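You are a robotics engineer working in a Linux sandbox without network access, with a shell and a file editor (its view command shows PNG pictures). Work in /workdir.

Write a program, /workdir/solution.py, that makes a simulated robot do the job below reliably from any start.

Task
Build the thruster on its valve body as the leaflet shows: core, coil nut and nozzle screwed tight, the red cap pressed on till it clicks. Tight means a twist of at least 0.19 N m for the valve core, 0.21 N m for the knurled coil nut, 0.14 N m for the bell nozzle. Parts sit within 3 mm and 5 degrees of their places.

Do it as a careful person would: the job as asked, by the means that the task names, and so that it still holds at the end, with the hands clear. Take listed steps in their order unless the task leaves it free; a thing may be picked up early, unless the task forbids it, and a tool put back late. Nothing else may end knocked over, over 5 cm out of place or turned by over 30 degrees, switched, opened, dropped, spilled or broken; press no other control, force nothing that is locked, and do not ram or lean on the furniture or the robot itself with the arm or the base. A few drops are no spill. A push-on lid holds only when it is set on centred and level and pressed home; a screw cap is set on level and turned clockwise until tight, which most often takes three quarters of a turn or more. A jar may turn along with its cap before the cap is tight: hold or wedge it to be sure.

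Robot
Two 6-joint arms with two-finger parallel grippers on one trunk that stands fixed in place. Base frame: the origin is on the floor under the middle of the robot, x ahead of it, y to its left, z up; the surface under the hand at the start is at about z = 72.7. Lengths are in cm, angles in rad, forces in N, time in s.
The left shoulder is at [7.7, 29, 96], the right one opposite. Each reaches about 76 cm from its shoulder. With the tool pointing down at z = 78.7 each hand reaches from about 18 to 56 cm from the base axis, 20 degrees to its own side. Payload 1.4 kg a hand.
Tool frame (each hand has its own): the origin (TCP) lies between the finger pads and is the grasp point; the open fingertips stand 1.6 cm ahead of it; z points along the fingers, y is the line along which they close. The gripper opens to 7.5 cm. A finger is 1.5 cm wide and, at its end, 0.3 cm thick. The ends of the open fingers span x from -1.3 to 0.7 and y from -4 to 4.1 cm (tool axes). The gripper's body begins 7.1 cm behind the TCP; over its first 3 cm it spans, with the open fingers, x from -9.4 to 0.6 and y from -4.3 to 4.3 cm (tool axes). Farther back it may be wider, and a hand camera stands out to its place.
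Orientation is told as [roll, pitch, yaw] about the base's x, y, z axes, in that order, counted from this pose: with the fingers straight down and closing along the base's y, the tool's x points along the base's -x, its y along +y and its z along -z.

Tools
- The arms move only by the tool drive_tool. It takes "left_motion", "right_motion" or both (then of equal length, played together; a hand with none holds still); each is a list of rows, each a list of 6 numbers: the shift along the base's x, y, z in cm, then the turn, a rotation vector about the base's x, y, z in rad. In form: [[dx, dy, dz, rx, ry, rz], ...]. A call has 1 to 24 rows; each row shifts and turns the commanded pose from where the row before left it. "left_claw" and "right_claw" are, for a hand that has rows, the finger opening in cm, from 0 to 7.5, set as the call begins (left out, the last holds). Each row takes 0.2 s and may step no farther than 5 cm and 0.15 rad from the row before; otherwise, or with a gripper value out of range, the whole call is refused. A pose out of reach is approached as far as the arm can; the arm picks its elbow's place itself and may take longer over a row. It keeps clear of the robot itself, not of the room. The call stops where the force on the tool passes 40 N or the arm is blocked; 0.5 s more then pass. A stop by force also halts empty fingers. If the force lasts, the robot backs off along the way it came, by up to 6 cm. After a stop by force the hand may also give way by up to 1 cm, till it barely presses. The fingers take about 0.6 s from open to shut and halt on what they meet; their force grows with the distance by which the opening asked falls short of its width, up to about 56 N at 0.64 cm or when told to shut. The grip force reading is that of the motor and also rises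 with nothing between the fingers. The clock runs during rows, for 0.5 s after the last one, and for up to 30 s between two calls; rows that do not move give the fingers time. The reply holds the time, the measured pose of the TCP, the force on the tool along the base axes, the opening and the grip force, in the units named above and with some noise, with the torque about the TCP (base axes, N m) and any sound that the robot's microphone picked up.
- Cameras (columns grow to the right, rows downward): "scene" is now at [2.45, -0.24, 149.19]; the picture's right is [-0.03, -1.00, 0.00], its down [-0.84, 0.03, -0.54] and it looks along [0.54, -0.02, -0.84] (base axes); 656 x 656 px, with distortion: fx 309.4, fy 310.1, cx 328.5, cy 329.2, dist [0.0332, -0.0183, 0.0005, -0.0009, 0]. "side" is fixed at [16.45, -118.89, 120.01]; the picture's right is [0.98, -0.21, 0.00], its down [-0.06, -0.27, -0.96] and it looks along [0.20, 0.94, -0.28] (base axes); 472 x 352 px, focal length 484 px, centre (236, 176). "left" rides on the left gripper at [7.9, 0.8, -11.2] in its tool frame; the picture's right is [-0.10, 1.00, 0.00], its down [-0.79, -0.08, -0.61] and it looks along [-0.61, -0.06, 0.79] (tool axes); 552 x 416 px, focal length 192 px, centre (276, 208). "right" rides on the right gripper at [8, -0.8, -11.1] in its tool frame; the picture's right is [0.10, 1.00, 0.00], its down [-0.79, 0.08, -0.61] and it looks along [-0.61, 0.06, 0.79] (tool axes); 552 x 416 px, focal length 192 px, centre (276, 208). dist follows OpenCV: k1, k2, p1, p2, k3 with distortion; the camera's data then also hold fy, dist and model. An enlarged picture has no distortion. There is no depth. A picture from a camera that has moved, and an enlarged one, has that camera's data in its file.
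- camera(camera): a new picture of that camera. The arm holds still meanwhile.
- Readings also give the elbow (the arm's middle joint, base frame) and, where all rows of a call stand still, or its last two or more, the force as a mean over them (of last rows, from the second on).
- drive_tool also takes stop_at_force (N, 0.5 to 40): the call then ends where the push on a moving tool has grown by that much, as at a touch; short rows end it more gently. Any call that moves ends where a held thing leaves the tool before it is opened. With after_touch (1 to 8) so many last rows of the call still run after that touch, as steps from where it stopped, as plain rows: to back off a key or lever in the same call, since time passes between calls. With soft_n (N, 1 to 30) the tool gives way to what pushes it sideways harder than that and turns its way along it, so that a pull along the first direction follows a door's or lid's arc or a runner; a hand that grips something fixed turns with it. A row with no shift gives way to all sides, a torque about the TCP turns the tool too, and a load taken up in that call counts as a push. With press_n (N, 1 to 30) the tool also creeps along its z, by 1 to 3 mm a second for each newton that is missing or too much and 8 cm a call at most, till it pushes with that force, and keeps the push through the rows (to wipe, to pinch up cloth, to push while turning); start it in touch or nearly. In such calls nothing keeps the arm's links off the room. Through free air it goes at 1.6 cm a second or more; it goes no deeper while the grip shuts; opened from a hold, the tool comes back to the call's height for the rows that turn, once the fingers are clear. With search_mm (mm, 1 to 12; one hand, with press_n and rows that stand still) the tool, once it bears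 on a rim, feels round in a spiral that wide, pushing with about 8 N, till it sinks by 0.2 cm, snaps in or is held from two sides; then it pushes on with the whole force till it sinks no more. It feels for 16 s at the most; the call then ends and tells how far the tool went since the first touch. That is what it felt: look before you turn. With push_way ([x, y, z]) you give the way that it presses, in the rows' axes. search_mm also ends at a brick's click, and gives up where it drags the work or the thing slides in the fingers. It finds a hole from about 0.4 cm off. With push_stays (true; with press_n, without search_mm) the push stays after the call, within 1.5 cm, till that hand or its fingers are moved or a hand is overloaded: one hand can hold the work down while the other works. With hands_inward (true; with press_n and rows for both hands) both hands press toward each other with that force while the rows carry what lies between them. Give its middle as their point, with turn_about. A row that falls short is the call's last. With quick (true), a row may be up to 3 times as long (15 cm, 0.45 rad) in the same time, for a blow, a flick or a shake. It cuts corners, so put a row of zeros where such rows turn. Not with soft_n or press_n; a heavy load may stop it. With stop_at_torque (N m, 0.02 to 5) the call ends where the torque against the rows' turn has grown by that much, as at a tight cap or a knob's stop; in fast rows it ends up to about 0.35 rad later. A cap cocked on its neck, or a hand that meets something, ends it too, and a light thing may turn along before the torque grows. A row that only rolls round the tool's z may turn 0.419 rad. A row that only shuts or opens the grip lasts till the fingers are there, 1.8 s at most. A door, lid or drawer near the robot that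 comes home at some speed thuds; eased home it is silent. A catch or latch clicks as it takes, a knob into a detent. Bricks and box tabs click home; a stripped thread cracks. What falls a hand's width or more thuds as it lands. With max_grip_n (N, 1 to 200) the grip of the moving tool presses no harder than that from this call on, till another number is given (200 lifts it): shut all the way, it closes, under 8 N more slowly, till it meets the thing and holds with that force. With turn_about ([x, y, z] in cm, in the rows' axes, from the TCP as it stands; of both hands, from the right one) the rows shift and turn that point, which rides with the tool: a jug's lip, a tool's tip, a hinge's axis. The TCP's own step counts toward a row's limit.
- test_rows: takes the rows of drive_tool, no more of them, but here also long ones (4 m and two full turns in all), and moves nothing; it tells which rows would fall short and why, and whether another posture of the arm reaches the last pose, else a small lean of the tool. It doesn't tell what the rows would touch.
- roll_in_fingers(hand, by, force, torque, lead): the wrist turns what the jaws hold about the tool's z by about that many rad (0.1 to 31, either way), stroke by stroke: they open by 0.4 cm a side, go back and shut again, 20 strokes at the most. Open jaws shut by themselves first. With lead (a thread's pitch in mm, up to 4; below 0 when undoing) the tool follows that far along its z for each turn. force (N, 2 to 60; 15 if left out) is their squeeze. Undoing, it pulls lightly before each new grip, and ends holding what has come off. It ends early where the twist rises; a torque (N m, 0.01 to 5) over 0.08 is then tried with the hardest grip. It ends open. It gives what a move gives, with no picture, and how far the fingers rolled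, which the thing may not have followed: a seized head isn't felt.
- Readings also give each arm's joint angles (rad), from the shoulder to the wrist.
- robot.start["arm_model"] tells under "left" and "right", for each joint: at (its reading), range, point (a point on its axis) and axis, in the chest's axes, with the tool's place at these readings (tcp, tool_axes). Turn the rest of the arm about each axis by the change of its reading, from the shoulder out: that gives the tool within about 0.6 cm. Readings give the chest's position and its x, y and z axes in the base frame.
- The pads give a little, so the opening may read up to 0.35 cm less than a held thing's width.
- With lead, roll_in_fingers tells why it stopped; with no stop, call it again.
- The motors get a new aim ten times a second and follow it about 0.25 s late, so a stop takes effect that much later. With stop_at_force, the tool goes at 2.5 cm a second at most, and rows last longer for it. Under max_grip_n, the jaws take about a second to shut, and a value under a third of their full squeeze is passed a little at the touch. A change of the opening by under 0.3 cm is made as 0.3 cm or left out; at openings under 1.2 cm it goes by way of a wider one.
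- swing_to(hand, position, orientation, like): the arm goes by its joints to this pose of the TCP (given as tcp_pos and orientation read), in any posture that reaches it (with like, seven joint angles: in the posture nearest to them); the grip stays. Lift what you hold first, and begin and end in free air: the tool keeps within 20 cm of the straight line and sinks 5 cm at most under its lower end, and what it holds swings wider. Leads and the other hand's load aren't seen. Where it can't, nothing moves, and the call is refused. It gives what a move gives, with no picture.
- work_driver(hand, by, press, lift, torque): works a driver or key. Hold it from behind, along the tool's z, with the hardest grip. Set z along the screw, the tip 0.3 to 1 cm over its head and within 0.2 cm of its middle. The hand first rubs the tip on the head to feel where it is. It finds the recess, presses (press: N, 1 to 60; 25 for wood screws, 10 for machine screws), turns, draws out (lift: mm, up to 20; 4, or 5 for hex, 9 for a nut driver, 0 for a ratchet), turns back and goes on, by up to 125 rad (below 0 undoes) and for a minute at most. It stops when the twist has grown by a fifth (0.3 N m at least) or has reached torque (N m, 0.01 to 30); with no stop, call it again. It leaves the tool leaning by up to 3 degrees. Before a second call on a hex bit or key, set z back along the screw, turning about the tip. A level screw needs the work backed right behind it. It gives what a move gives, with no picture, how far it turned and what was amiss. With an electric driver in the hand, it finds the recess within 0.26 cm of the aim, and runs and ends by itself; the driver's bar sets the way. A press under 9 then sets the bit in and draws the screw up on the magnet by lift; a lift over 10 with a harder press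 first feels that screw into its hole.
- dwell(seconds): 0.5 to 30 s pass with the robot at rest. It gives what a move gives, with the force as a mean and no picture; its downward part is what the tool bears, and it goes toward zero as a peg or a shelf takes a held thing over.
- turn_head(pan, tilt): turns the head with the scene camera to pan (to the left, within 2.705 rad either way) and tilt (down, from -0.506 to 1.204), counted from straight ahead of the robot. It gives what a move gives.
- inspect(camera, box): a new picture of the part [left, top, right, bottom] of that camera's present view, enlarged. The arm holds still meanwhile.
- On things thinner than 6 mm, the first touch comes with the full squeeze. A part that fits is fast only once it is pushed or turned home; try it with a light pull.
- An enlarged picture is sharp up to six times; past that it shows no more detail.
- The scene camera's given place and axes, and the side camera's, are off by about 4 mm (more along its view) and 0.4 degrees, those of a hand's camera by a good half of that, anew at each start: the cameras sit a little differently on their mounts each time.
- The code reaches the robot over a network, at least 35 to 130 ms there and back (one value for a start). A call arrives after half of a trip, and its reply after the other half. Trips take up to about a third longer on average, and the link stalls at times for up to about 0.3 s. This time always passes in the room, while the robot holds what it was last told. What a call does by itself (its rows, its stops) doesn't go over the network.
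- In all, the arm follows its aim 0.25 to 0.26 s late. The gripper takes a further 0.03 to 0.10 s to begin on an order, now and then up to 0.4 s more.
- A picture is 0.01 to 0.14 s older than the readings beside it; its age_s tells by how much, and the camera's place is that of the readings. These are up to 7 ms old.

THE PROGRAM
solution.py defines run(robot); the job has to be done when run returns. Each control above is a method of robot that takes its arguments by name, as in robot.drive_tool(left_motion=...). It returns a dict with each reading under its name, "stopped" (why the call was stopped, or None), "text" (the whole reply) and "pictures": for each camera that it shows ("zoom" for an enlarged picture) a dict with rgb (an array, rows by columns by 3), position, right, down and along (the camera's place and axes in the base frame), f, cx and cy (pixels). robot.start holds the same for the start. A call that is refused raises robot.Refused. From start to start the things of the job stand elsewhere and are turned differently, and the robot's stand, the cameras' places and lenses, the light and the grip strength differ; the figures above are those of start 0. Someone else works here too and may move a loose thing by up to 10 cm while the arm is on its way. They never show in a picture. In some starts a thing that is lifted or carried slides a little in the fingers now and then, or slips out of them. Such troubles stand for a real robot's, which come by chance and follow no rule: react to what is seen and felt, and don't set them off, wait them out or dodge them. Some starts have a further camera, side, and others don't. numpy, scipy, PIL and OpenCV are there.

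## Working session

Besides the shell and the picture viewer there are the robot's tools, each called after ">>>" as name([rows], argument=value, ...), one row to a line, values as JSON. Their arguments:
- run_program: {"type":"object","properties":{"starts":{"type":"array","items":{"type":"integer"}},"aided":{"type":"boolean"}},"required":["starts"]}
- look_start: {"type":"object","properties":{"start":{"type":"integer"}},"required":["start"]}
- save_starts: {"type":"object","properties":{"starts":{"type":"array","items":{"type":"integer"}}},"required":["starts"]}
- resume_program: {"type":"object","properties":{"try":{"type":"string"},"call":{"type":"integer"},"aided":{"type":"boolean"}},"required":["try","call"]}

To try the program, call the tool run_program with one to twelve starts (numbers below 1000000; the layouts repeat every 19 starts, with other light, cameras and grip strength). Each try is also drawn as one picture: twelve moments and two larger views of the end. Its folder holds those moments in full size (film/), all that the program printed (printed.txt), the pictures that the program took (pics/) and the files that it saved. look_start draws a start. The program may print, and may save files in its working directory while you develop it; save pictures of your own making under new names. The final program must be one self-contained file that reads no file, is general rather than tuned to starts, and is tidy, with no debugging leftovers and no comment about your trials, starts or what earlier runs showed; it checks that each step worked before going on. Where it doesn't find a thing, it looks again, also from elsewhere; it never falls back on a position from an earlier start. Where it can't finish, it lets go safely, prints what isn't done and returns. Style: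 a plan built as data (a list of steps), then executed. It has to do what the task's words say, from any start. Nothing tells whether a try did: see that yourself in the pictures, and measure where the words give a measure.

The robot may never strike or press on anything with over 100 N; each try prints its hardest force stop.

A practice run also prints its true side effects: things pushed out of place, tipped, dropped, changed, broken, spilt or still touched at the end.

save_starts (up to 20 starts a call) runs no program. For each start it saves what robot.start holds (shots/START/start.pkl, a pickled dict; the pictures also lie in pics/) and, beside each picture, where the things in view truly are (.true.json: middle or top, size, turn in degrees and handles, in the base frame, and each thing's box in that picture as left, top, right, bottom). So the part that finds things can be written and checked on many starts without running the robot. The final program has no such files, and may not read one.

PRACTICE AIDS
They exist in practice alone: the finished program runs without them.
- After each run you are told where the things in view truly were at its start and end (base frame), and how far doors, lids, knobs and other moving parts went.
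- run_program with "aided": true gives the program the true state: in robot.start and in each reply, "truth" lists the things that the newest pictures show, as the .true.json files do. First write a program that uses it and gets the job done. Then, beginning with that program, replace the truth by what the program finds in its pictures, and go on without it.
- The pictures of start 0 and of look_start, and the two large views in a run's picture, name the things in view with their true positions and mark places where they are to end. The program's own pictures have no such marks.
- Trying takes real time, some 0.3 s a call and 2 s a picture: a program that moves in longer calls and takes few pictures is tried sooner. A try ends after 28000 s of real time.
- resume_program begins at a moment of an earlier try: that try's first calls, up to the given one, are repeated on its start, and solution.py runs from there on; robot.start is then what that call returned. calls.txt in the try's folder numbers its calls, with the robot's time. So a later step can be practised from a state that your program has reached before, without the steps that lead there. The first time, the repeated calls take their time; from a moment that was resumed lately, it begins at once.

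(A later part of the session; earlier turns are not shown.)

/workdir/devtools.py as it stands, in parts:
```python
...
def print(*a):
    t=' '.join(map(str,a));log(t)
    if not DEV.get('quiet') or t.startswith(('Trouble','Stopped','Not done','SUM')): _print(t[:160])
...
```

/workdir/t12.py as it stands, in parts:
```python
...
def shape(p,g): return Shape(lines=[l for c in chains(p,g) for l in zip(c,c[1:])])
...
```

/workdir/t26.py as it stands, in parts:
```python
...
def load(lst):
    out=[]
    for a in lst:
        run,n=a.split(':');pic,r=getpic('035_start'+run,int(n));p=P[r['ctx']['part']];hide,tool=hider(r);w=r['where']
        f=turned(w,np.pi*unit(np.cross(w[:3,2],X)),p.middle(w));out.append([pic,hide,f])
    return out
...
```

>>> run_program(starts=[200,201,202,203,204,205,206,207,208,209,210,211])

```text
start 200: the program ran to its end; ended at 1045 s after 576 calls; force stops 0; side effects: none; picture: runs/046_start200/film.png
truly, at the start (base frame, cm): sintered gas filter middle [38.0, 3.9, 74.0], turned 154.0 degrees; solenoid coil middle [36.8, 36.2, 74.1], turned -178.0 degrees; coil shield middle [25.9, -3.9, 73.6], turned 89.0 degrees; valve core middle [42.4, 14.5, 74.8], turned -156.0 degrees; knurled coil nut middle [53.7, -1.8, 73.4], turned 13.0 degrees; bell nozzle middle [51.5, 25.1, 74.3], turned 48.0 degrees; nozzle dust cap middle [44.2, 33.3, 73.5], turned 92.0 degrees; leaflet middle [68.0, 25.4, 86.0], turned -85.0 degrees
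truly, at the end (base frame, cm): sintered gas filter middle [52.0, 9.0, 77.4], turned 139.0 degrees; solenoid coil middle [52.0, 9.0, 80.8], turned 80.0 degrees; coil shield middle [52.0, 9.0, 81.6], turned -176.0 degrees; valve core middle [52.0, 9.0, 80.7], turned -120.0 degrees; knurled coil nut middle [52.0, 9.0, 83.2], turned 18.0 degrees; bell nozzle middle [52.0, 9.0, 86.9], turned -143.0 degrees; nozzle dust cap middle [52.0, 9.0, 89.4], turned 14.0 degrees; mirror segment middle [39.0, -52.0, 73.5], turned -96.0 degrees; mirror segment middle [39.0, -61.0, 73.5], turned -70.0 degrees; mirror segment middle [47.5, -52.0, 73.5], turned -76.0 degrees; mirror segment middle [47.5, -61.0, 73.5], turned -87.0 degrees
Done: set the filter into the valve body
Done: screw the valve core tight
Trouble: the coil is no longer where it was
Done: slide the coil onto the core
Done: set the shield over the coil
Done: screw the coil nut tight
Done: screw the bell nozzle tight
Done: press the red cap on till it clicks

start 201: the program ran to its end; ended at 1222 s after 653 calls; force stops 0; side effects: none; picture: runs/046_start201/film.png
truly, at the start (base frame, cm): sintered gas filter middle [54.0, -8.1, 74.0], turned 78.0 degrees; solenoid coil middle [39.7, 18.9, 74.1], turned -36.0 degrees; coil shield middle [50.0, -35.2, 73.6], turned -91.0 degrees; valve core middle [43.1, -15.1, 74.8], turned 177.0 degrees; knurled coil nut middle [43.2, 9.1, 73.4], turned -16.0 degrees; bell nozzle middle [41.6, 40.7, 74.3], turned 78.0 degrees; nozzle dust cap middle [50.8, 19.6, 73.5], turned -4.0 degrees
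truly, at the end (base frame, cm): sintered gas filter middle [52.0, 4.0, 77.4], turned 99.0 degrees; solenoid coil middle [52.0, 4.0, 80.8], turned 14.0 degrees; coil shield middle [52.0, 4.0, 81.6], turned -75.0 degrees; valve core middle [52.0, 4.0, 80.7], turned 132.0 degrees; knurled coil nut middle [52.0, 4.0, 83.2], turned -52.0 degrees; bell nozzle middle [52.0, 4.0, 86.9], turned 158.0 degrees; nozzle dust cap middle [52.0, 4.0, 89.4], turned -56.0 degrees; mirror segment middle [39.0, -57.0, 73.5], turned -96.0 degrees; mirror segment middle [39.0, -66.0, 73.5], turned -70.0 degrees; mirror segment middle [47.5, -57.0, 73.5], turned -76.0 degrees; mirror segment middle [47.5, -66.0, 73.5], turned -87.0 degrees
Trouble: the filter is not in the hand
Done: set the filter into the valve body
Done: screw the valve core tight
Done: slide the coil onto the core
Done: set the shield over the coil
Trouble: the fingers do not close round the coil nut
Done: screw the coil nut tight
Done: screw the bell nozzle tight
Done: press the red cap on till it clicks

start 202: the program ran to its end; ended at 1099 s after 585 calls; force stops 0; side effects: none; picture: runs/046_start202/film.png
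truly, at the start (base frame, cm): sintered gas filter middle [43.4, -13.8, 74.0], turned -35.0 degrees; solenoid coil middle [53.5, 40.3, 74.1], turned -49.0 degrees; coil shield middle [45.0, -2.6, 73.6], turned 51.0 degrees; valve core middle [55.6, -7.3, 74.8], turned 171.0 degrees; knurled coil nut middle [51.8, -29.8, 73.4], turned -34.0 degrees; bell nozzle middle [37.9, 48.1, 74.3], turned 126.0 degrees; nozzle dust cap middle [34.5, 24.9, 73.5], turned 135.0 degrees; mirror segment middle [44.0, -52.0, 73.5], turned -96.0 degrees; mirror segment middle [44.0, -61.0, 73.5], turned -70.0 degrees; mirror segment middle [52.5, -52.0, 73.5], turned -76.0 degrees; mirror segment middle [52.5, -61.0, 73.5], turned -87.0 degrees
truly, at the end (base frame, cm): sintered gas filter middle [57.0, 9.0, 77.4], turned -2.0 degrees; solenoid coil middle [57.0, 9.0, 80.8], turned -114.0 degrees; coil shield middle [57.0, 8.9, 81.6], turned 164.0 degrees; valve core middle [57.0, 9.0, 80.7], turned 179.0 degrees; knurled coil nut middle [57.0, 9.0, 83.2], turned -23.0 degrees; bell nozzle middle [57.0, 9.0, 86.9], turned -99.0 degrees; nozzle dust cap middle [57.0, 9.0, 89.4], turned -164.0 degrees; mirror segment middle [44.0, -52.0, 73.5], turned -96.0 degrees; mirror segment middle [44.0, -61.0, 73.5], turned -70.0 degrees; mirror segment middle [52.5, -52.0, 73.5], turned -76.0 degrees; mirror segment middle [52.5, -61.0, 73.5], turned -87.0 degrees
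Done: set the filter into the valve body
Done: screw the valve core tight
Done: slide the coil onto the core
Done: set the shield over the coil
Done: screw the coil nut tight
Done: screw the bell nozzle tight
Done: press the red cap on till it clicks

start 203: the program ran to its end; ended at 1148 s after 605 calls; force stops 0; side effects: none; picture: runs/046_start203/film.png
truly, at the start (base frame, cm): sintered gas filter middle [52.1, -11.7, 74.0], turned 147.0 degrees; solenoid coil middle [46.2, 15.2, 74.1], turned 133.0 degrees; coil shield middle [34.5, 8.3, 73.6], turned -98.0 degrees; valve core middle [64.5, -13.8, 74.8], turned 36.0 degrees; knurled coil nut middle [45.4, -18.4, 73.4], turned 69.0 degrees; bell nozzle middle [40.2, -2.1, 74.3], turned 148.0 degrees; nozzle dust cap middle [45.4, 25.5, 73.5], turned 62.0 degrees; mirror segment middle [39.0, -62.0, 73.5], turned -96.0 degrees; mirror segment middle [47.5, -62.0, 73.5], turned -76.0 degrees; mirror segment middle [39.0, -71.0, 73.5], turned -70.0 degrees; leaflet middle [69.9, 13.9, 86.0], turned -95.0 degrees; mirror segment middle [47.5, -71.0, 73.5], turned -87.0 degrees
truly, at the end (base frame, cm): sintered gas filter middle [52.0, -1.0, 77.4], turned 144.0 degrees; solenoid coil middle [52.0, -1.1, 80.8], turned 109.0 degrees; coil shield middle [52.0, -1.1, 81.6], turned -128.0 degrees; valve core middle [52.0, -1.0, 80.7], turned 147.0 degrees; knurled coil nut middle [52.0, -1.0, 83.2], turned 144.0 degrees; bell nozzle middle [52.0, -1.0, 86.9], turned -122.0 degrees; nozzle dust cap middle [52.0, -1.0, 89.4], turned 84.0 degrees; mirror segment middle [39.0, -62.0, 73.5], turned -96.0 degrees; mirror segment middle [39.0, -71.0, 73.5], turned -70.0 degrees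; mirror segment middle [47.5, -62.0, 73.5], turned -76.0 degrees; mirror segment middle [47.5, -71.0, 73.5], turned -87.0 degrees
Done: set the filter into the valve body
Done: screw the valve core tight
Done: slide the coil onto the core
Done: set the shield over the coil
Done: screw the coil nut tight
Done: screw the bell nozzle tight
Done: press the red cap on till it clicks

start 204: the program ran to its end; ended at 1125 s after 596 calls; force stops 0; side effects: none; picture: runs/046_start204/film.png
truly, at the start (base frame, cm): sintered gas filter middle [52.5, -7.5, 74.0], turned -120.0 degrees; solenoid coil middle [40.5, 15.5, 74.1], turned -128.0 degrees; coil shield middle [38.5, -27.0, 73.6], turned -155.0 degrees; valve core middle [33.0, 3.8, 74.8], turned 99.0 degrees; knurled coil nut middle [23.5, 13.2, 73.4], turned 87.0 degrees; bell nozzle middle [40.5, -10.0, 74.3], turned -119.0 degrees; nozzle dust cap middle [35.1, 25.2, 73.5], turned 174.0 degrees; leaflet middle [61.9, 19.6, 86.0], turned -83.0 degrees
truly, at the end (base frame, cm): sintered gas filter middle [47.0, 4.0, 77.4], turned -120.0 degrees; solenoid coil middle [47.0, 4.0, 80.8], turned -97.0 degrees; coil shield middle [47.0, 3.9, 81.6], turned -167.0 degrees; valve core middle [47.0, 4.0, 80.7], turned -139.0 degrees; knurled coil nut middle [47.0, 4.0, 83.2], turned -41.0 degrees; bell nozzle middle [47.0, 4.0, 86.9], turned -95.0 degrees; nozzle dust cap middle [47.0, 4.0, 89.4], turned -133.0 degrees; mirror segment middle [34.0, -57.0, 73.5], turned -96.0 degrees; mirror segment middle [34.0, -66.0, 73.5], turned -70.0 degrees; mirror segment middle [42.5, -57.0, 73.5], turned -76.0 degrees; mirror segment middle [42.5, -66.0, 73.5], turned -87.0 degrees
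Done: set the filter into the valve body
Done: screw the valve core tight
Done: slide the coil onto the core
Trouble: the shield sits badly in the hand
Trouble: the arm was stopped on its way: stopped in row 4 (right hand): the held thing left the tool; the commanded pose is now the measured one
Done: set the shield over the coil
Done: screw the coil nut tight
Done: screw the bell nozzle tight
Done: press the red cap on till it clicks

start 205: the program ran to its end; ended at 975 s after 569 calls; force stops 0; side effects: none; picture: runs/046_start205/film.png
truly, at the start (base frame, cm): sintered gas filter middle [48.1, 40.5, 74.0], turned 130.0 degrees; solenoid coil middle [56.5, 27.6, 74.1], turned -108.0 degrees; coil shield middle [45.2, -3.7, 73.6], turned -88.0 degrees; valve core middle [41.5, 10.6, 74.3], turned 24.0 degrees; knurled coil nut middle [50.6, 18.8, 73.4], turned 138.0 degrees; bell nozzle middle [32.7, -0.7, 74.3], turned 77.0 degrees; nozzle dust cap middle [52.6, 47.9, 73.5], turned -83.0 degrees
truly, at the end (base frame, cm): sintered gas filter middle [57.0, 9.0, 77.4], turned 130.0 degrees; solenoid coil middle [57.0, 9.0, 80.8], turned -118.0 degrees; coil shield middle [57.0, 8.9, 81.6], turned 38.0 degrees; valve core middle [57.0, 9.0, 80.7], turned 114.0 degrees; knurled coil nut middle [57.0, 9.0, 83.2], turned 109.0 degrees; bell nozzle middle [57.0, 9.0, 86.9], turned -167.0 degrees; nozzle dust cap middle [57.0, 9.0, 89.4], turned -99.0 degrees; mirror segment middle [44.0, -52.0, 73.5], turned -96.0 degrees; mirror segment middle [44.0, -61.0, 73.5], turned -70.0 degrees; mirror segment middle [52.5, -52.0, 73.5], turned -76.0 degrees; mirror segment middle [52.5, -61.0, 73.5], turned -87.0 degrees
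Done: set the filter into the valve body
Done: screw the valve core tight
Done: slide the coil onto the core
Done: set the shield over the coil
Done: screw the coil nut tight
Done: screw the bell nozzle tight
Done: press the red cap on till it clicks

start 206: the program ran to its end; ended at 992 s after 562 calls; force stops 0; side effects: none; picture: runs/046_start206/film.png
truly, at the start (base frame, cm): sintered gas filter middle [35.3, 10.0, 74.0], turned -151.0 degrees; solenoid coil middle [40.6, 4.1, 74.1], turned -22.0 degrees; coil shield middle [48.2, -29.9, 73.6], turned -114.0 degrees; valve core middle [28.8, -7.2, 74.8], turned -104.0 degrees; knurled coil nut middle [38.8, -31.2, 73.4], turned -90.0 degrees; bell nozzle middle [52.7, 14.9, 74.3], turned 114.0 degrees; nozzle dust cap middle [45.9, -15.8, 73.5], turned 93.0 degrees; mirror segment middle [39.0, -67.0, 73.5], turned -96.0 degrees; mirror segment middle [47.5, -67.0, 73.5], turned -76.0 degrees
truly, at the end (base frame, cm): sintered gas filter middle [52.0, -6.0, 77.4], turned -162.0 degrees; solenoid coil middle [52.0, -6.0, 80.8], turned -62.0 degrees; coil shield middle [51.9, -6.0, 81.6], turned 51.0 degrees; valve core middle [52.0, -6.0, 80.7], turned 178.0 degrees; knurled coil nut middle [52.0, -6.0, 83.2], turned -113.0 degrees; bell nozzle middle [52.0, -6.0, 86.9], turned -158.0 degrees; nozzle dust cap middle [52.0, -6.0, 89.4], turned 63.0 degrees; mirror segment middle [39.0, -67.0, 73.5], turned -96.0 degrees; mirror segment middle [47.5, -67.0, 73.5], turned -76.0 degrees; mirror segment middle [39.0, -76.0, 73.5], turned -70.0 degrees; mirror segment middle [47.5, -76.0, 73.5], turned -87.0 degrees
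Done: set the filter into the valve body
Done: screw the valve core tight
Done: slide the coil onto the core
Done: set the shield over the coil
Done: screw the coil nut tight
Done: screw the bell nozzle tight
Done: press the red cap on till it clicks

start 207: the program ran to its end; ended at 1111 s after 593 calls; force stops 0; side effects: none; picture: runs/046_start207/film.png
truly, at the start (base frame, cm): sintered gas filter middle [40.9, 11.0, 74.0], turned 72.0 degrees; solenoid coil middle [48.1, 38.1, 74.1], turned -49.0 degrees; coil shield middle [46.2, -20.5, 73.6], turned 63.0 degrees; valve core middle [59.9, -28.5, 74.8], turned 178.0 degrees; knurled coil nut middle [39.5, 5.6, 73.4], turned 78.0 degrees; bell nozzle middle [30.4, 8.1, 74.3], turned -153.0 degrees; nozzle dust cap middle [39.9, 25.1, 73.5], turned -165.0 degrees; mirror segment middle [39.0, -57.0, 73.5], turned -96.0 degrees; mirror segment middle [47.5, -57.0, 73.5], turned -76.0 degrees; mirror segment middle [39.0, -66.0, 73.5], turned -70.0 degrees; mirror segment middle [47.5, -66.0, 73.5], turned -87.0 degrees; leaflet middle [71.7, 28.9, 86.0], turned -92.0 degrees
truly, at the end (base frame, cm): sintered gas filter middle [52.0, 3.9, 77.4], turned 65.0 degrees; solenoid coil middle [52.0, 4.0, 80.8], turned -46.0 degrees; coil shield middle [52.0, 4.0, 81.6], turned 93.0 degrees; valve core middle [52.0, 4.0, 80.7], turned -124.0 degrees; knurled coil nut middle [52.0, 4.0, 83.2], turned 36.0 degrees; bell nozzle middle [52.0, 4.0, 86.9], turned 164.0 degrees; nozzle dust cap middle [52.0, 4.0, 89.4], turned -124.0 degrees; mirror segment middle [39.0, -57.0, 73.5], turned -96.0 degrees; mirror segment middle [39.0, -66.0, 73.5], turned -70.0 degrees; mirror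 segment middle [47.5, -57.0, 73.5], turned -76.0 degrees; mirror segment middle [47.5, -66.0, 73.5], turned -87.0 degrees
Done: set the filter into the valve body
Done: screw the valve core tight
Done: slide the coil onto the core
Done: set the shield over the coil
Done: screw the coil nut tight
Done: screw the bell nozzle tight
Done: press the red cap on till it clicks

start 208: the program ran to its end; ended at 1093 s after 580 calls; force stops 0; side effects: none; picture: runs/046_start208/film.png
truly, at the start (base frame, cm): sintered gas filter middle [48.0, -11.7, 74.0], turned 57.0 degrees; solenoid coil middle [40.8, 11.5, 74.1], turned 151.0 degrees; coil shield middle [26.4, -20.9, 73.6], turned -37.0 degrees; valve core middle [36.8, 3.8, 74.8], turned 170.0 degrees; knurled coil nut middle [37.7, -8.5, 73.4], turned 43.0 degrees; bell nozzle middle [50.9, 14.8, 74.3], turned 88.0 degrees; nozzle dust cap middle [35.6, 25.5, 73.5], turned -168.0 degrees
truly, at the end (base frame, cm): sintered gas filter middle [52.0, -1.0, 77.4], turned 100.0 degrees; solenoid coil middle [52.0, -1.0, 80.8], turned 127.0 degrees; coil shield middle [52.0, -1.0, 81.6], turned 11.0 degrees; valve core middle [52.0, -1.0, 80.7], turned -116.0 degrees; knurled coil nut middle [52.0, -1.0, 83.2], turned 59.0 degrees; bell nozzle middle [52.0, -1.0, 86.9], turned -138.0 degrees; nozzle dust cap middle [52.0, -1.0, 89.4], turned 103.0 degrees; mirror segment middle [39.0, -62.0, 73.5], turned -96.0 degrees; mirror segment middle [39.0, -71.0, 73.5], turned -70.0 degrees; mirror segment middle [47.5, -62.0, 73.5], turned -76.0 degrees; mirror segment middle [47.5, -71.0, 73.5], turned -87.0 degrees
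Done: set the filter into the valve body
Done: screw the valve core tight
Done: slide the coil onto the core
Done: set the shield over the coil
Done: screw the coil nut tight
Done: screw the bell nozzle tight
Done: press the red cap on till it clicks

start 209: the program ran to its end; ended at 1049 s after 588 calls; force stops 0; side effects: none; picture: runs/046_start209/film.png
truly, at the start (base frame, cm): sintered gas filter middle [41.8, -2.9, 74.0], turned -90.0 degrees; solenoid coil middle [44.2, 27.9, 74.1], turned -119.0 degrees; coil shield middle [49.2, -34.7, 73.6], turned 83.0 degrees; valve core middle [56.0, -26.0, 74.8], turned 23.0 degrees; knurled coil nut middle [48.3, 0.0, 73.4], turned 86.0 degrees; bell nozzle middle [43.6, -15.6, 74.3], turned 139.0 degrees; nozzle dust cap middle [54.2, 26.4, 73.5], turned 47.0 degrees; mirror segment middle [44.0, -67.0, 73.5], turned -96.0 degrees; mirror segment middle [52.5, -67.0, 73.5], turned -76.0 degrees; mirror segment middle [44.0, -76.0, 73.5], turned -70.0 degrees; mirror segment middle [52.5, -76.0, 73.5], turned -87.0 degrees
truly, at the end (base frame, cm): sintered gas filter middle [57.0, -6.0, 77.4], turned -68.0 degrees; solenoid coil middle [57.0, -6.1, 80.8], turned 160.0 degrees; coil shield middle [57.0, -6.1, 81.6], turned 91.0 degrees; valve core middle [57.0, -6.0, 80.7], turned 156.0 degrees; knurled coil nut middle [57.0, -6.0, 83.2], turned 85.0 degrees; bell nozzle middle [57.0, -6.0, 86.9], turned -49.0 degrees; nozzle dust cap middle [57.0, -6.0, 89.4], turned 40.0 degrees; mirror segment middle [44.0, -67.0, 73.5], turned -96.0 degrees; mirror segment middle [44.0, -76.0, 73.5], turned -70.0 degrees; mirror segment middle [52.5, -67.0, 73.5], turned -76.0 degrees
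Done: set the filter into the valve body
Done: screw the valve core tight
Done: slide the coil onto the core
Trouble: the shield is no longer where it was
Done: set the shield over the coil
Done: screw the coil nut tight
Done: screw the bell nozzle tight
Done: press the red cap on till it clicks

start 210: the program ran to its end; ended at 1038 s after 568 calls; force stops 0; side effects: none; picture: runs/046_start210/film.png
truly, at the start (base frame, cm): sintered gas filter middle [29.2, -4.6, 74.0], turned 83.0 degrees; solenoid coil middle [54.0, 12.5, 74.1], turned 57.0 degrees; coil shield middle [57.9, -22.1, 73.6], turned 166.0 degrees; valve core middle [41.1, -17.0, 74.8], turned 112.0 degrees; knurled coil nut middle [50.2, -31.3, 73.4], turned -69.0 degrees; bell nozzle middle [52.6, 31.4, 74.3], turned 123.0 degrees; nozzle dust cap middle [42.7, 11.3, 73.5], turned -147.0 degrees
truly, at the end (base frame, cm): sintered gas filter middle [52.0, -6.0, 77.4], turned 1.0 degrees; solenoid coil middle [52.0, -6.1, 80.8], turned 46.0 degrees; coil shield middle [52.0, -6.1, 81.6], turned 171.0 degrees; valve core middle [52.0, -6.0, 80.7], turned -128.0 degrees; knurled coil nut middle [52.0, -6.0, 83.2], turned -73.0 degrees; bell nozzle middle [52.0, -6.0, 86.9], turned -154.0 degrees; nozzle dust cap middle [52.0, -6.0, 89.4], turned -167.0 degrees; mirror segment middle [39.0, -67.0, 73.5], turned -96.0 degrees; mirror segment middle [47.5, -67.0, 73.5], turned -76.0 degrees; mirror segment middle [39.0, -76.0, 73.5], turned -70.0 degrees
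Done: set the filter into the valve body
Done: screw the valve core tight
Done: slide the coil onto the core
Done: set the shield over the coil
Done: screw the coil nut tight
Done: screw the bell nozzle tight
Done: press the red cap on till it clicks

start 211: the program ran to its end; ended at 995 s after 570 calls; force stops 0; side effects: none; picture: runs/046_start211/film.png
truly, at the start (base frame, cm): sintered gas filter middle [41.2, -9.3, 74.0], turned 153.0 degrees; solenoid coil middle [36.7, 30.4, 74.1], turned 166.0 degrees; coil shield middle [34.0, -15.0, 73.6], turned 53.0 degrees; valve core middle [25.6, -29.0, 74.8], turned -158.0 degrees; knurled coil nut middle [28.5, 3.5, 73.4], turned 171.0 degrees; bell nozzle middle [30.3, 9.7, 74.3], turned 51.0 degrees; nozzle dust cap middle [52.9, 33.5, 73.5], turned 151.0 degrees; leaflet middle [69.7, 17.5, 86.0], turned -92.0 degrees
truly, at the end (base frame, cm): sintered gas filter middle [47.0, 4.0, 77.4], turned -137.0 degrees; solenoid coil middle [47.0, 4.0, 80.8], turned -138.0 degrees; coil shield middle [47.0, 4.0, 81.6], turned 65.0 degrees; valve core middle [47.0, 4.0, 80.7], turned -91.0 degrees; knurled coil nut middle [47.0, 4.0, 83.2], turned -110.0 degrees; bell nozzle middle [47.0, 4.0, 86.9], turned -165.0 degrees; nozzle dust cap middle [47.0, 4.0, 89.4], turned 143.0 degrees; mirror segment middle [34.0, -57.0, 73.5], turned -96.0 degrees; mirror segment middle [34.0, -66.0, 73.5], turned -70.0 degrees; mirror segment middle [42.5, -57.0, 73.5], turned -76.0 degrees; mirror segment middle [42.5, -66.0, 73.5], turned -87.0 degrees
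Trouble: the filter is no longer where it was
Done: set the filter into the valve body
Done: screw the valve core tight
Done: slide the coil onto the core
Done: set the shield over the coil
Done: screw the coil nut tight
Done: screw the bell nozzle tight
Done: press the red cap on till it clicks
```

View /workdir/runs/046_start204/film.png

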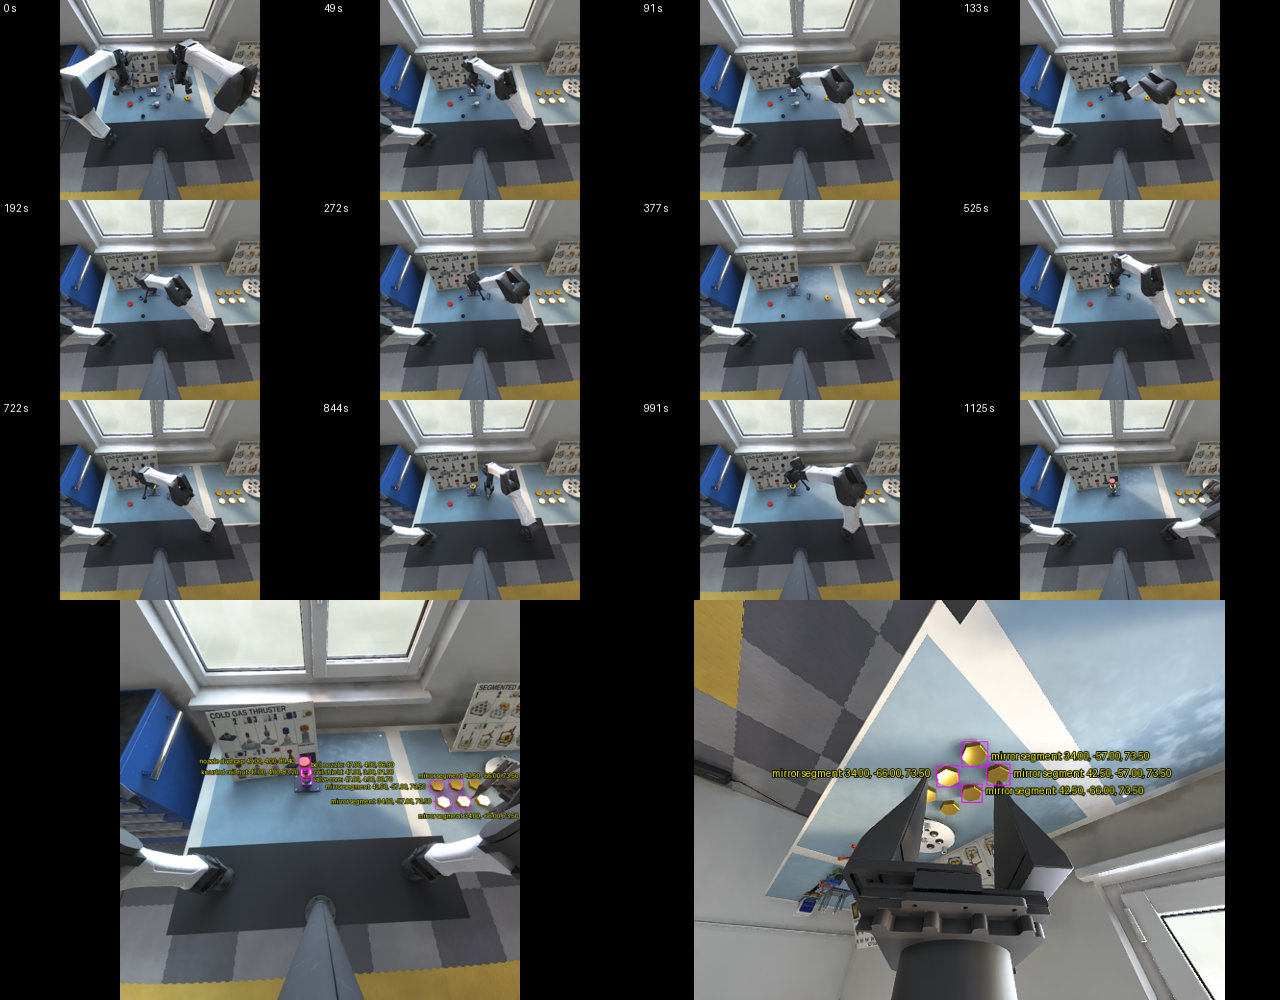

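```bash
cd /workdir; ls runs/046_start204 | head -20; head -c 1200 runs/046_start204/calls.txt; echo; grep -c . runs/046_start204/calls.txt; grep -il "thud\|crack" runs/046*/calls.txt runs/046*/printed.txt; grep -h -i "heard\|stopped" runs/046*/calls.txt | cut -c1-200 | head -30
```

```text
calls.txt
film
film.png
pics
printed.txt
solution.py
1 3.3 s drive_tool
2 3.4 s inspect
3 7.0 s drive_tool
4 7.1 s inspect
5 7.4 s inspect
6 9.8 s inspect
7 10.2 s inspect
8 10.5 s inspect
9 21.8 s drive_tool
10 22.9 s drive_tool
11 23.0 s inspect
12 23.3 s inspect
13 27.0 s drive_tool
14 27.2 s inspect
15 27.5 s inspect
16 32.2 s drive_tool
17 32.3 s inspect
18 32.6 s inspect
19 36.5 s drive_tool
20 36.7 s inspect
21 37.0 s inspect
22 44.2 s drive_tool
23 49.1 s drive_tool
24 49.2 s inspect
25 49.4 s inspect
26 53.5 s drive_tool
27 53.7 s inspect
28 53.9 s inspect
29 58.6 s drive_tool
30 58.8 s inspect
31 59.1 s inspect
32 62.9 s drive_tool
33 63.0 s inspect
34 63.2 s inspect
35 69.2 s drive_tool
36 69.3 s inspect
37 69.6 s inspect
38 74.8 s drive_tool
39 76.2 s drive_tool
40 77.4 s drive_tool
41 77.6 s inspect
42 79.3 s drive_tool
43 80.4 s drive_tool
44 81.5 s drive_tool
45 83.7 s drive_tool
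46 85.4 s drive_tool
47 85.6 s inspect
48 88.4 s drive_tool
49 88.5 s inspect
50 88.9 s inspect
51 90.0 s drive_tool
52 91.1 s drive_tool
53 92.2 s drive_tool
54 92.4 s inspect
55 93.5 s drive_tool
56 94.6 s drive_tool
57 95.7 s drive_tool
58 96.7 s drive_tool
59 96.9 s inspect
60 97.3 s inspect
61 98.7 s drive_tool
62 100.4 s drive_tool
63 10
596
```

```bash
cd /workdir; ls runs/046_start204/pics | wc -l; ls runs/046_start204/pics | head -8; python - <<'EOF'
import glob,json,os
for run in ('046_start204','046_start201'):
    fs=sorted(glob.glob(f'runs/{run}/pics/*.json'))
    out=[]
    for f in fs:
        j=json.load(open(f))
        p=j.get('position')
        if p and p[2]>140: out.append(os.path.basename(f)[:-5])
    print(run,out)
print(j)
EOF
```

```text
312
000_left.json
000_left.png
000_right.json
000_right.png
000_scene.json
000_scene.png
000_side.json
000_side.png
046_start204 ['000_scene', '006_zoom', '007_zoom', '008_zoom', '009_zoom', '044_zoom', '045_zoom', '079_zoom', '080_zoom', '209_zoom', '210_zoom', '248_zoom', '249_zoom', '263_zoom', '264_zoom', '282_zoom', '283_zoom', '317_zoom', '318_zoom', '494_zoom', '495_zoom', '620_zoom', '621_zoom']
046_start201 ['000_scene', '006_zoom', '007_zoom', '008_zoom', '009_zoom', '047_zoom', '048_zoom', '063_zoom', '064_zoom', '094_zoom', '095_zoom', '115_zoom', '116_zoom', '133_zoom', '135_zoom', '260_zoom', '261_zoom', '296_zoom', '297_zoom', '333_zoom', '334_zoom', '572_zoom', '573_zoom', '674_zoom', '675_zoom']
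{'position': [40.7, 11.28, 98.3], 'right': [0.5726, 0.8188, 0.0417], 'down': [0.1586, -0.1604, 0.9742], 'along': [0.8043, -0.5513, -0.2217], 'f': 368.4, 'cx': 280.8, 'cy': 398.7, 'age_s': 0.043}
```

```bash
cd /workdir; cat > sheet.py <<'EOF'
import sys,glob,cv2,numpy as np,os
run,a,b,cols,w=sys.argv[1],int(sys.argv[2]),int(sys.argv[3]),int(sys.argv[4]),int(sys.argv[5])
fs=[f for f in sorted(glob.glob(f'runs/{run}/pics/*.png')) if a<=int(os.path.basename(f).split('_')[0])<=b]
ims=[]
for f in fs:
    im=cv2.imread(f);s=w/max(im.shape[:2]);im=cv2.resize(im,None,fx=s,fy=s,interpolation=cv2.INTER_AREA)
    t=np.zeros((w,w,3),np.uint8);t[:im.shape[0],:im.shape[1]]=im
    cv2.putText(t,os.path.basename(f)[:3],(4,18),0,0.6,(0,255,255),2);ims.append(t)
while len(ims)%cols: ims.append(ims[0]*0)
cv2.imwrite('v/a.png',np.vstack([np.hstack(ims[i:i+cols]) for i in range(0,len(ims),cols)]))
EOF
python sheet.py 046_start204 248 275 4 330; awk '$1>=195 && $1<=235' runs/046_start204/calls.txt | tr '\n' ';'
```

```text
195 352.9 s drive_tool;196 353.9 s drive_tool;197 355.0 s drive_tool;198 356.1 s drive_tool;199 357.1 s drive_tool;200 358.2 s drive_tool;201 359.3 s drive_tool;202 360.4 s drive_tool;203 361.4 s drive_tool;204 366.1 s drive_tool;205 367.0 s drive_tool;206 367.1 s inspect;207 367.5 s inspect;208 369.1 s drive_tool;209 371.1 s drive_tool;210 371.3 s inspect;211 377.2 s drive_tool;212 377.4 s inspect;213 377.6 s inspect;214 382.7 s drive_tool;215 382.8 s inspect;216 384.9 s drive_tool;217 386.1 s drive_tool;218 387.0 s drive_tool;219 388.7 s drive_tool;220 388.8 s inspect;221 390.6 s drive_tool;222 392.1 s drive_tool;223 393.5 s drive_tool;224 395.4 s drive_tool;225 400.1 s drive_tool;226 400.2 s inspect;227 400.4 s inspect;228 405.6 s drive_tool;229 405.8 s inspect;230 407.8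 s drive_tool;231 408.9 s drive_tool;232 410.0 s drive_tool;233 411.1 s drive_tool;234 412.1 s drive_tool;235 413.0 s drive_tool;
```

View /workdir/v/a.png

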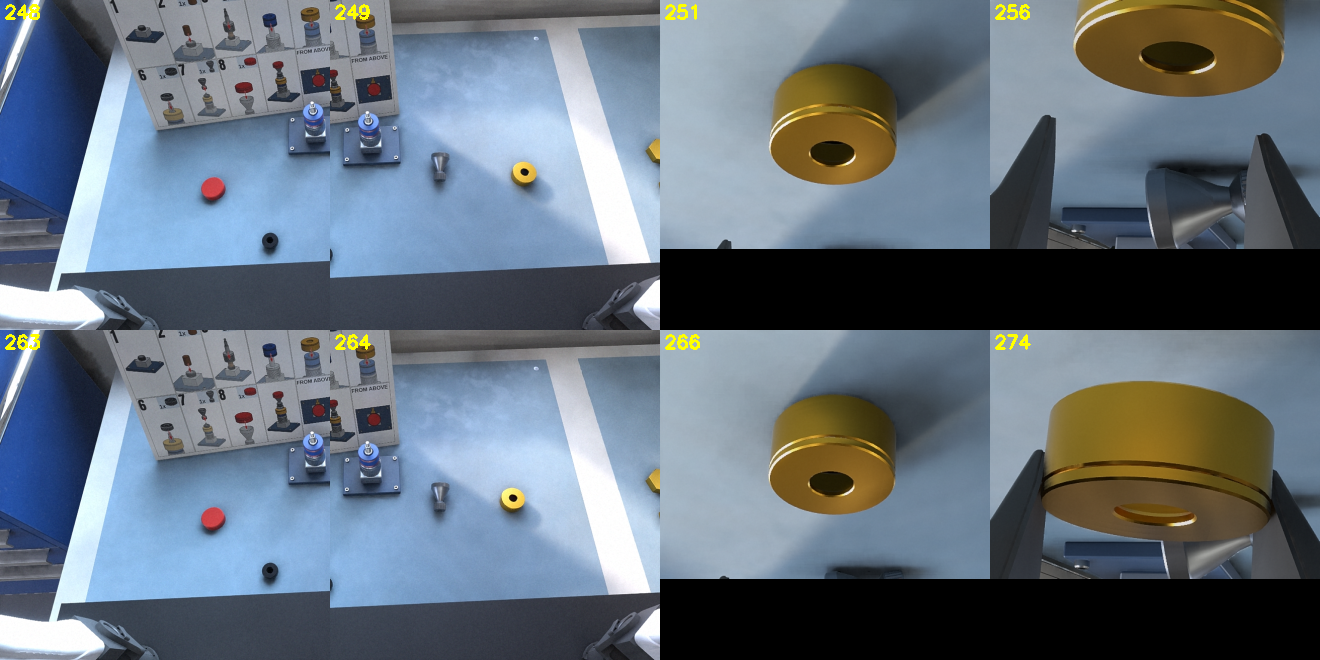

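```bash
cd /workdir; grep -v "^  " runs/043_start119/log.txt | cut -c1-170 | sed -n 14,70p; cat t45.py; ls runs/043_start119/*.pkl | grep state; ls runs | head -20; ls runs/00[1-7]*/ | grep -i leaf | sort | uniq -c
```

```text
27@42 fingers right 0.91 [-0.00 0.00 0.01] <13>
28@42 calib right 0.66 [0.09 -0.25 0.09 0.01 -0.26 -0.10] <14>
30@46 fingers right 0.87 [-0.00 -0.00 0.01] <15>
31@46 calib right 0.73 [0.07 0.18 0.28 0.34 -0.44 0.15] <16>
33@50 fingers right 0.76 [-0.01 -0.00 0.01] <17>
34@50 calib right 0.66 [0.09 -0.22 0.22 -0.01 -0.11 -0.57] <18>
STATE 35
37@56 survey [0.74 0.73 0.72 0.80 0.91 0.57 0.67]
37@56 grasp filter right 0.37  False
40@62 hover 0.87 [-0.07 0.08 0.02] 0.87 <19>
Trouble: the filter is not in the hand
50@77 survey [0.73 0.72 0.72 0.67 0.91 0.56 0.66]
50@77 grasp filter left 14.66 via False
52@83 hover 0.75 [-0.26 0.07 -0.08] 0.75 <20>
Trouble: the filter is not in the hand
61@95 survey [0.73 0.72 0.72 0.37 0.91 0.56 0.66]
Trouble: neither hand can get at the filter
68@118 survey [0.73 0.73 0.72 0.37 0.91 0.57 0.66]
Trouble: neither hand can get at the filter
75@140 survey [0.74 0.73 0.72 0.36 0.91 0.56 0.66]
Trouble: neither hand can get at the filter
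82@162 survey [0.73 0.73 0.71 0.35 0.91 0.56 0.66]
Trouble: neither hand can get at the filter
89@184 survey [0.73 0.73 0.72 0.37 0.91 0.57 0.66]
Trouble: neither hand can get at the filter
96@206 survey [0.74 0.73 0.72 0.36 0.91 0.56 0.66]
Trouble: neither hand can get at the filter
103@228 survey [0.74 0.72 0.72 0.37 0.91 0.56 0.67]
Trouble: neither hand can get at the filter
110@250 survey [0.74 0.73 0.72 0.37 0.91 0.57 0.67]
Trouble: neither hand can get at the filter
117@270 survey [0.74 0.73 0.72 0.37 0.91 0.57 0.66]
Trouble: neither hand can get at the filter
124@292 survey [0.74 0.73 0.72 0.36 0.91 0.56 0.66]
Trouble: neither hand can get at the filter
Stopped: no attempt has worked
Not done: set the filter into the valve body
Not done: screw the valve core tight
Not done: slide the coil onto the core
Not done: set the shield over the coil
Not done: screw the coil nut tight
Not done: screw the bell nozzle tight
Not done: press the red cap on till it clicks
exec(open('lib.py').read());exec(open('devtools.py').read())
note=lambda *a,**k:None
import time
class R: pass
w,=load(R(),'043_start119',35);b=w.bench
b.loose={}
B=b.body[:2,3];L=b.leaflet[:2,3]
cases=[(FILTER,B+(-3.2,0),90,90,1),(FILTER,B+(0,3.2),90,0,1),(FILTER,B+(0,-3.2),90,0,1),(FILTER,B+(3.3,2.2),90,0,1),(FILTER,B+(-3.2,0),0,0,1),(FILTER,B+(3.3,2.),0,0,1),
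(FILTER,B+(-5.5,0),90,90,0),(FILTER,B+(5.5,0),90,90,0),(FILTER,L+(-.7,0),90,90,0),(FILTER,L+(-.7,10),90,90,0),(FILTER,L+(-1.4,10),90,0,0),(FILTER,np.array([19,7.4]),90,74,0),
(COIL,L+(-1.3,5),90,90,0),(COIL,B+(0,4.2),90,0,1),(COIL,B+(0,4.2),0,0,1),(COIL,B+(6.5,0),90,90,0),(NOZZLE,L+(-2,5),80,90,0),(NOZZLE,np.array([32,-4]),180,0,0),(CORE,L+(-1.8,15),106,90,0),(CAP,L+(-2.4,-7),180,0,0),(NUT,B+(0,3.8),0,0,1),(SHIELD,L+(-2.5,-7),0,0,0)]
for P,at,t,az,pl in cases:
    b.loose={P:shifted(P.resting(at,t,az*DEG),pl*PLATE_TOP*Z)}
    g=choose_grasp(b,w.arms,P);t0=time.time()
    ways=[(*x,a) for a in w.arms for x in shoves(b,a,P) if np.isfinite(x[0])];s=''
    if ways:
        c,st,sh,a=min(ways,key=lambda x:x[0]);s='%s %.1f dir %.0f z %s h %.1f n=%d'%(a.side,c,heading(sh)/DEG,st[:3,2].round(2),apply(st,GRASP_POINT)[2]-TABLE,len(ways))
    _print(P.name,(at-B).round(1),t,az,'grasp %.1f'%g.cost,'shove',s,'%.1fs'%(time.time()-t0))
runs/043_start119/state35.pkl
002_start0
003_start0
003_start1
003_start10
003_start11
003_start2
003_start3
003_start4
003_start5
003_start6
003_start7
003_start8
003_start9
004_start12
004_start13
004_start14
004_start15
004_start16
004_start17
004_start18
```

```bash
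cd /workdir; export OMP_NUM_THREADS=1 OPENBLAS_NUM_THREADS=1; python t45.py; python sheet.py 043_start119 44 85 4 400
```

```text
filter [-3.2  0. ] 90 90 grasp inf shove right 2.1 dir -90 z [ 0.09  0.49 -0.87] h 2.7 n=9 3.2s
filter [0.  3.2] 90 0 grasp inf shove left -1.0 dir 180 z [-0.06 -0.34 -0.94] h 2.0 n=8 2.4s
filter [ 0.  -3.2] 90 0 grasp inf shove left 0.3 dir 180 z [ 0.49  0.09 -0.87] h 2.7 n=7 2.4s
filter [3.3 2.2] 90 0 grasp inf shove left 3.1 dir 135 z [ 0.38 -0.32 -0.87] h 2.7 n=2 1.7s
filter [-3.2  0. ] 0 0 grasp 9.9 shove left 1.9 dir 90 z [ 0.22  0.26 -0.94] h 2.3 n=11 3.2s
filter [3.3 2. ] 0 0 grasp 9.4 shove left 4.5 dir 135 z [ 0.5   0.   -0.87] h 3.0 n=2 1.5s
filter [-5.5  0. ] 90 90 grasp inf shove left -3.5 dir -135 z [-0.   -0.5  -0.87] h 1.7 n=31 3.6s
filter [5.5 0. ] 90 90 grasp inf shove left 3.9 dir -75 z [-0.   -0.77 -0.64] h 1.7 n=2 1.2s
filter [9.6 9.5] 90 90 grasp inf shove left 1.2 dir -90 z [ 0.66 -0.38 -0.64] h 1.7 n=4 1.2s
filter [ 9.6 19.5] 90 90 grasp inf shove left 0.9 dir -90 z [ 0.66 -0.38 -0.64] h 1.7 n=4 1.2s
filter [ 8.9 19.5] 90 0 grasp inf shove left -1.4 dir -105 z [ 0.49 -0.59 -0.64] h 1.7 n=8 1.3s
filter [-33.8   2.8] 90 74 grasp inf shove  6.8s
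coil [ 9.  14.5] 90 90 grasp inf shove left -2.3 dir -120 z [ 0.49 -0.59 -0.64] h 3.2 n=6 1.2s
coil [0.  4.2] 90 0 grasp inf shove right -0.7 dir 150 z [ 0.32  0.56 -0.77] h 3.5 n=25 2.5s
coil [0.  4.2] 0 0 grasp 1.1 shove left 1.7 dir 150 z [ 0.3  -0.17 -0.94] h 3.1 n=4 1.8s
coil [6.5 0. ] 90 90 grasp inf shove left -0.2 dir 75 z [ 0.63 -0.11 -0.77] h 2.5 n=15 0.6s
nozzle [ 8.3 14.5] 80 90 grasp inf shove left -3.3 dir -120 z [ 0.49 -0.59 -0.64] h 3.2 n=11 1.2s
nozzle [-20.8  -8.6] 180 0 grasp inf shove right -6.1 dir 30 z [-0.06  0.16 -0.98] h 4.0 n=96 10.7s
valve core [ 8.5 24.5] 106 90 grasp inf shove left -4.1 dir -105 z [ 0.49  0.59 -0.64] h 3.4 n=12 1.3s
cap [7.9 2.5] 180 0 grasp 24.7 shove left -1.4 dir -105 z [ 0.47 -0.17 -0.87] h 0.8 n=11 0.4s
coil nut [0.  3.8] 0 0 grasp 2.0 shove left -1.1 dir 180 z [-0.13 -0.75 -0.64] h 1.6 n=11 2.1s
shield [7.8 2.5] 0 0 grasp 0.9 shove left -1.5 dir -90 z [ 0.63 -0.11 -0.77] h 1.0 n=11 0.4s
```

View /workdir/v/a.png

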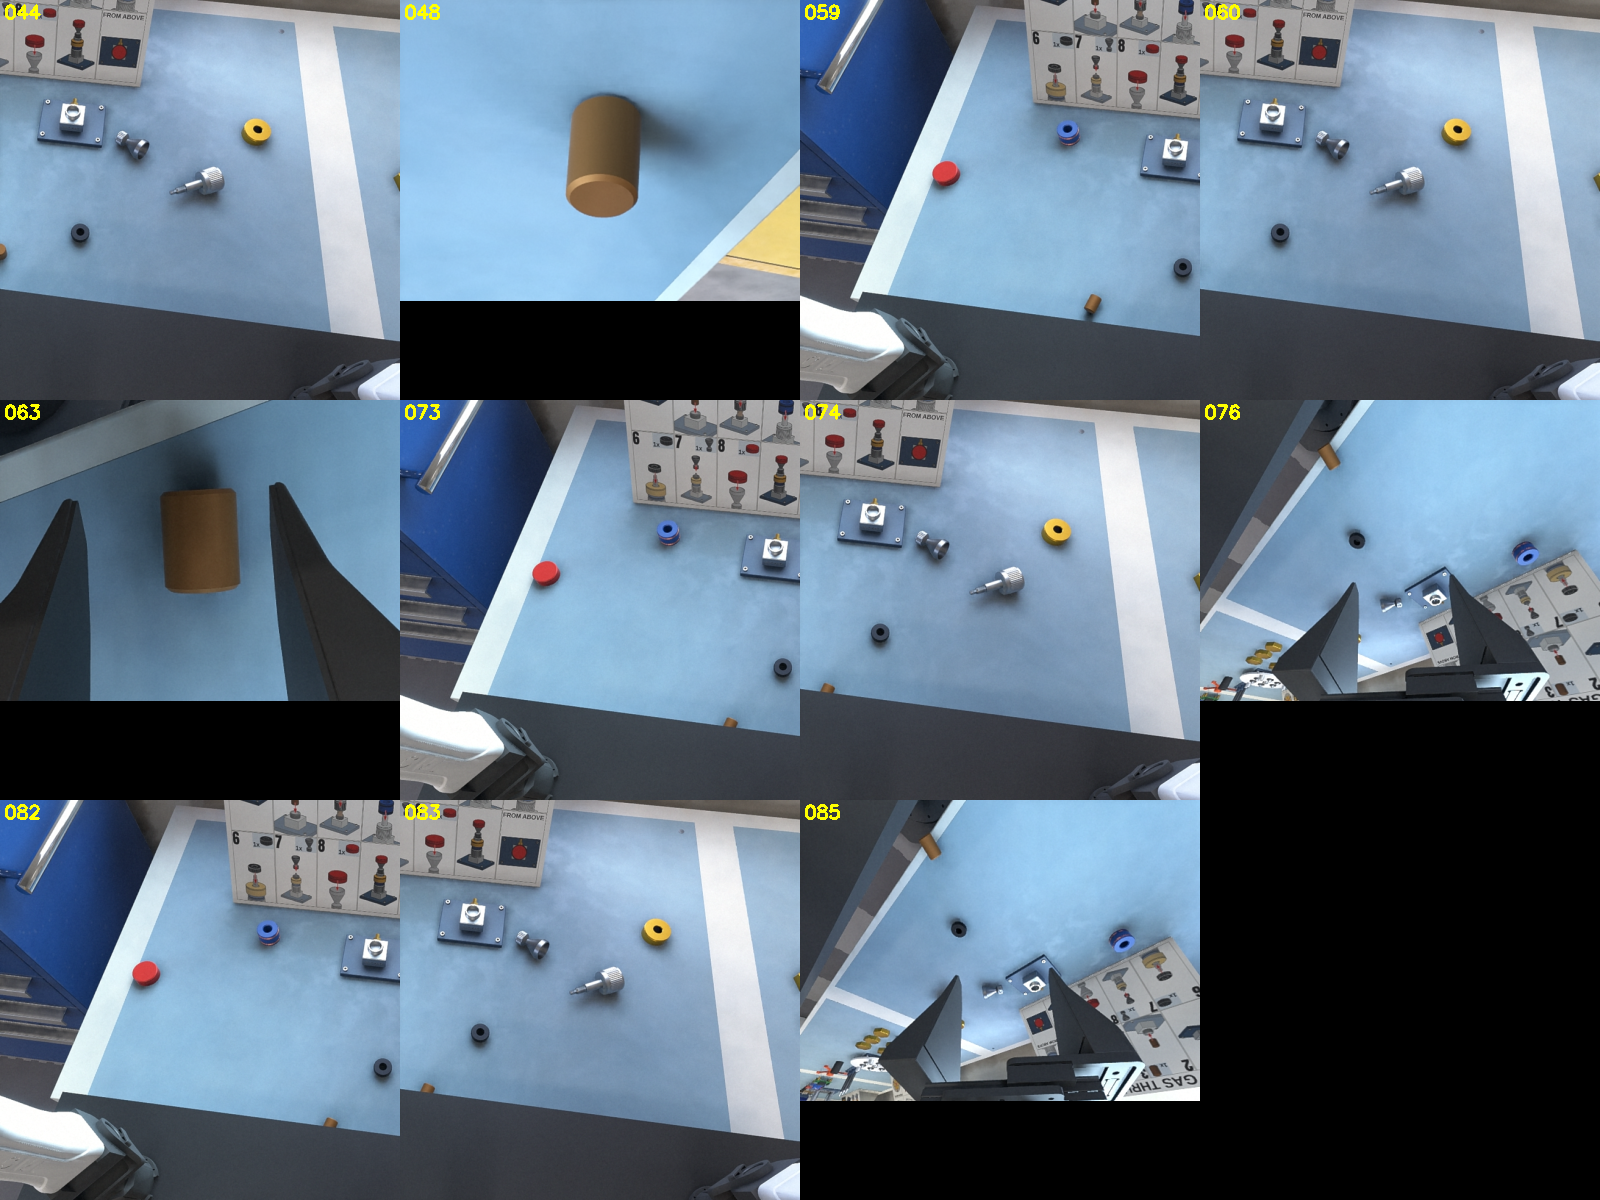

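```bash
cd /workdir; python - <<'EOF'
import glob,json,os
run='046_start201'
out=[]
for f in sorted(glob.glob(f'runs/{run}/pics/*.json')):
    n=int(os.path.basename(f).split('_')[0])
    if 333<n<573:
        j=json.load(open(f));out.append('%d:(%.0f,%.0f,%.1f)'%(n,*j['position']))
print(' '.join(out))
EOF
```

```text
334:(1,1,148.1) 336:(29,7,83.3) 344:(30,7,81.9) 346:(38,4,93.2) 347:(38,4,93.2) 352:(38,4,91.7) 361:(38,4,89.4) 362:(38,4,89.4) 367:(40,-4,88.3) 370:(40,-4,88.4) 376:(40,-4,88.2) 378:(40,-4,87.9) 385:(40,-4,88.1) 387:(40,-4,88.1) 393:(40,-4,88.1) 400:(40,-4,88.1) 402:(40,-4,87.9) 408:(40,-4,88.0) 415:(40,-4,87.9) 417:(40,-4,87.8) 419:(40,-4,87.8) 425:(40,-4,87.8) 427:(40,-4,87.7) 429:(40,-4,87.7) 436:(41,-4,87.8) 438:(40,-4,87.6) 440:(40,-4,87.6) 446:(40,-4,87.5) 449:(40,-4,87.7) 451:(40,-4,87.6) 453:(41,-4,87.7) 459:(40,-4,87.7) 461:(40,-4,87.6) 463:(40,-4,87.5) 470:(40,-4,87.7) 472:(40,-3,87.5) 474:(41,-4,87.5) 480:(40,-3,87.2) 482:(41,-4,87.5) 484:(40,-4,87.4) 497:(40,-4,87.4) 499:(40,-4,87.3) 501:(40,-4,87.2) 503:(40,-4,87.4) 507:(40,12,93.1) 515:(41,-4,87.3) 517:(40,-4,87.2) 519:(40,-4,87.3) 531:(40,-4,87.4) 533:(40,-4,87.5) 546:(40,-4,87.3) 548:(40,-4,87.1) 550:(40,-4,87.3) 552:(40,-4,87.3) 561:(40,-4,87.0) 563:(40,-4,87.1) 565:(40,-4,87.3) 570:(38,1,91.1) 572:(1,1,148.1)
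```

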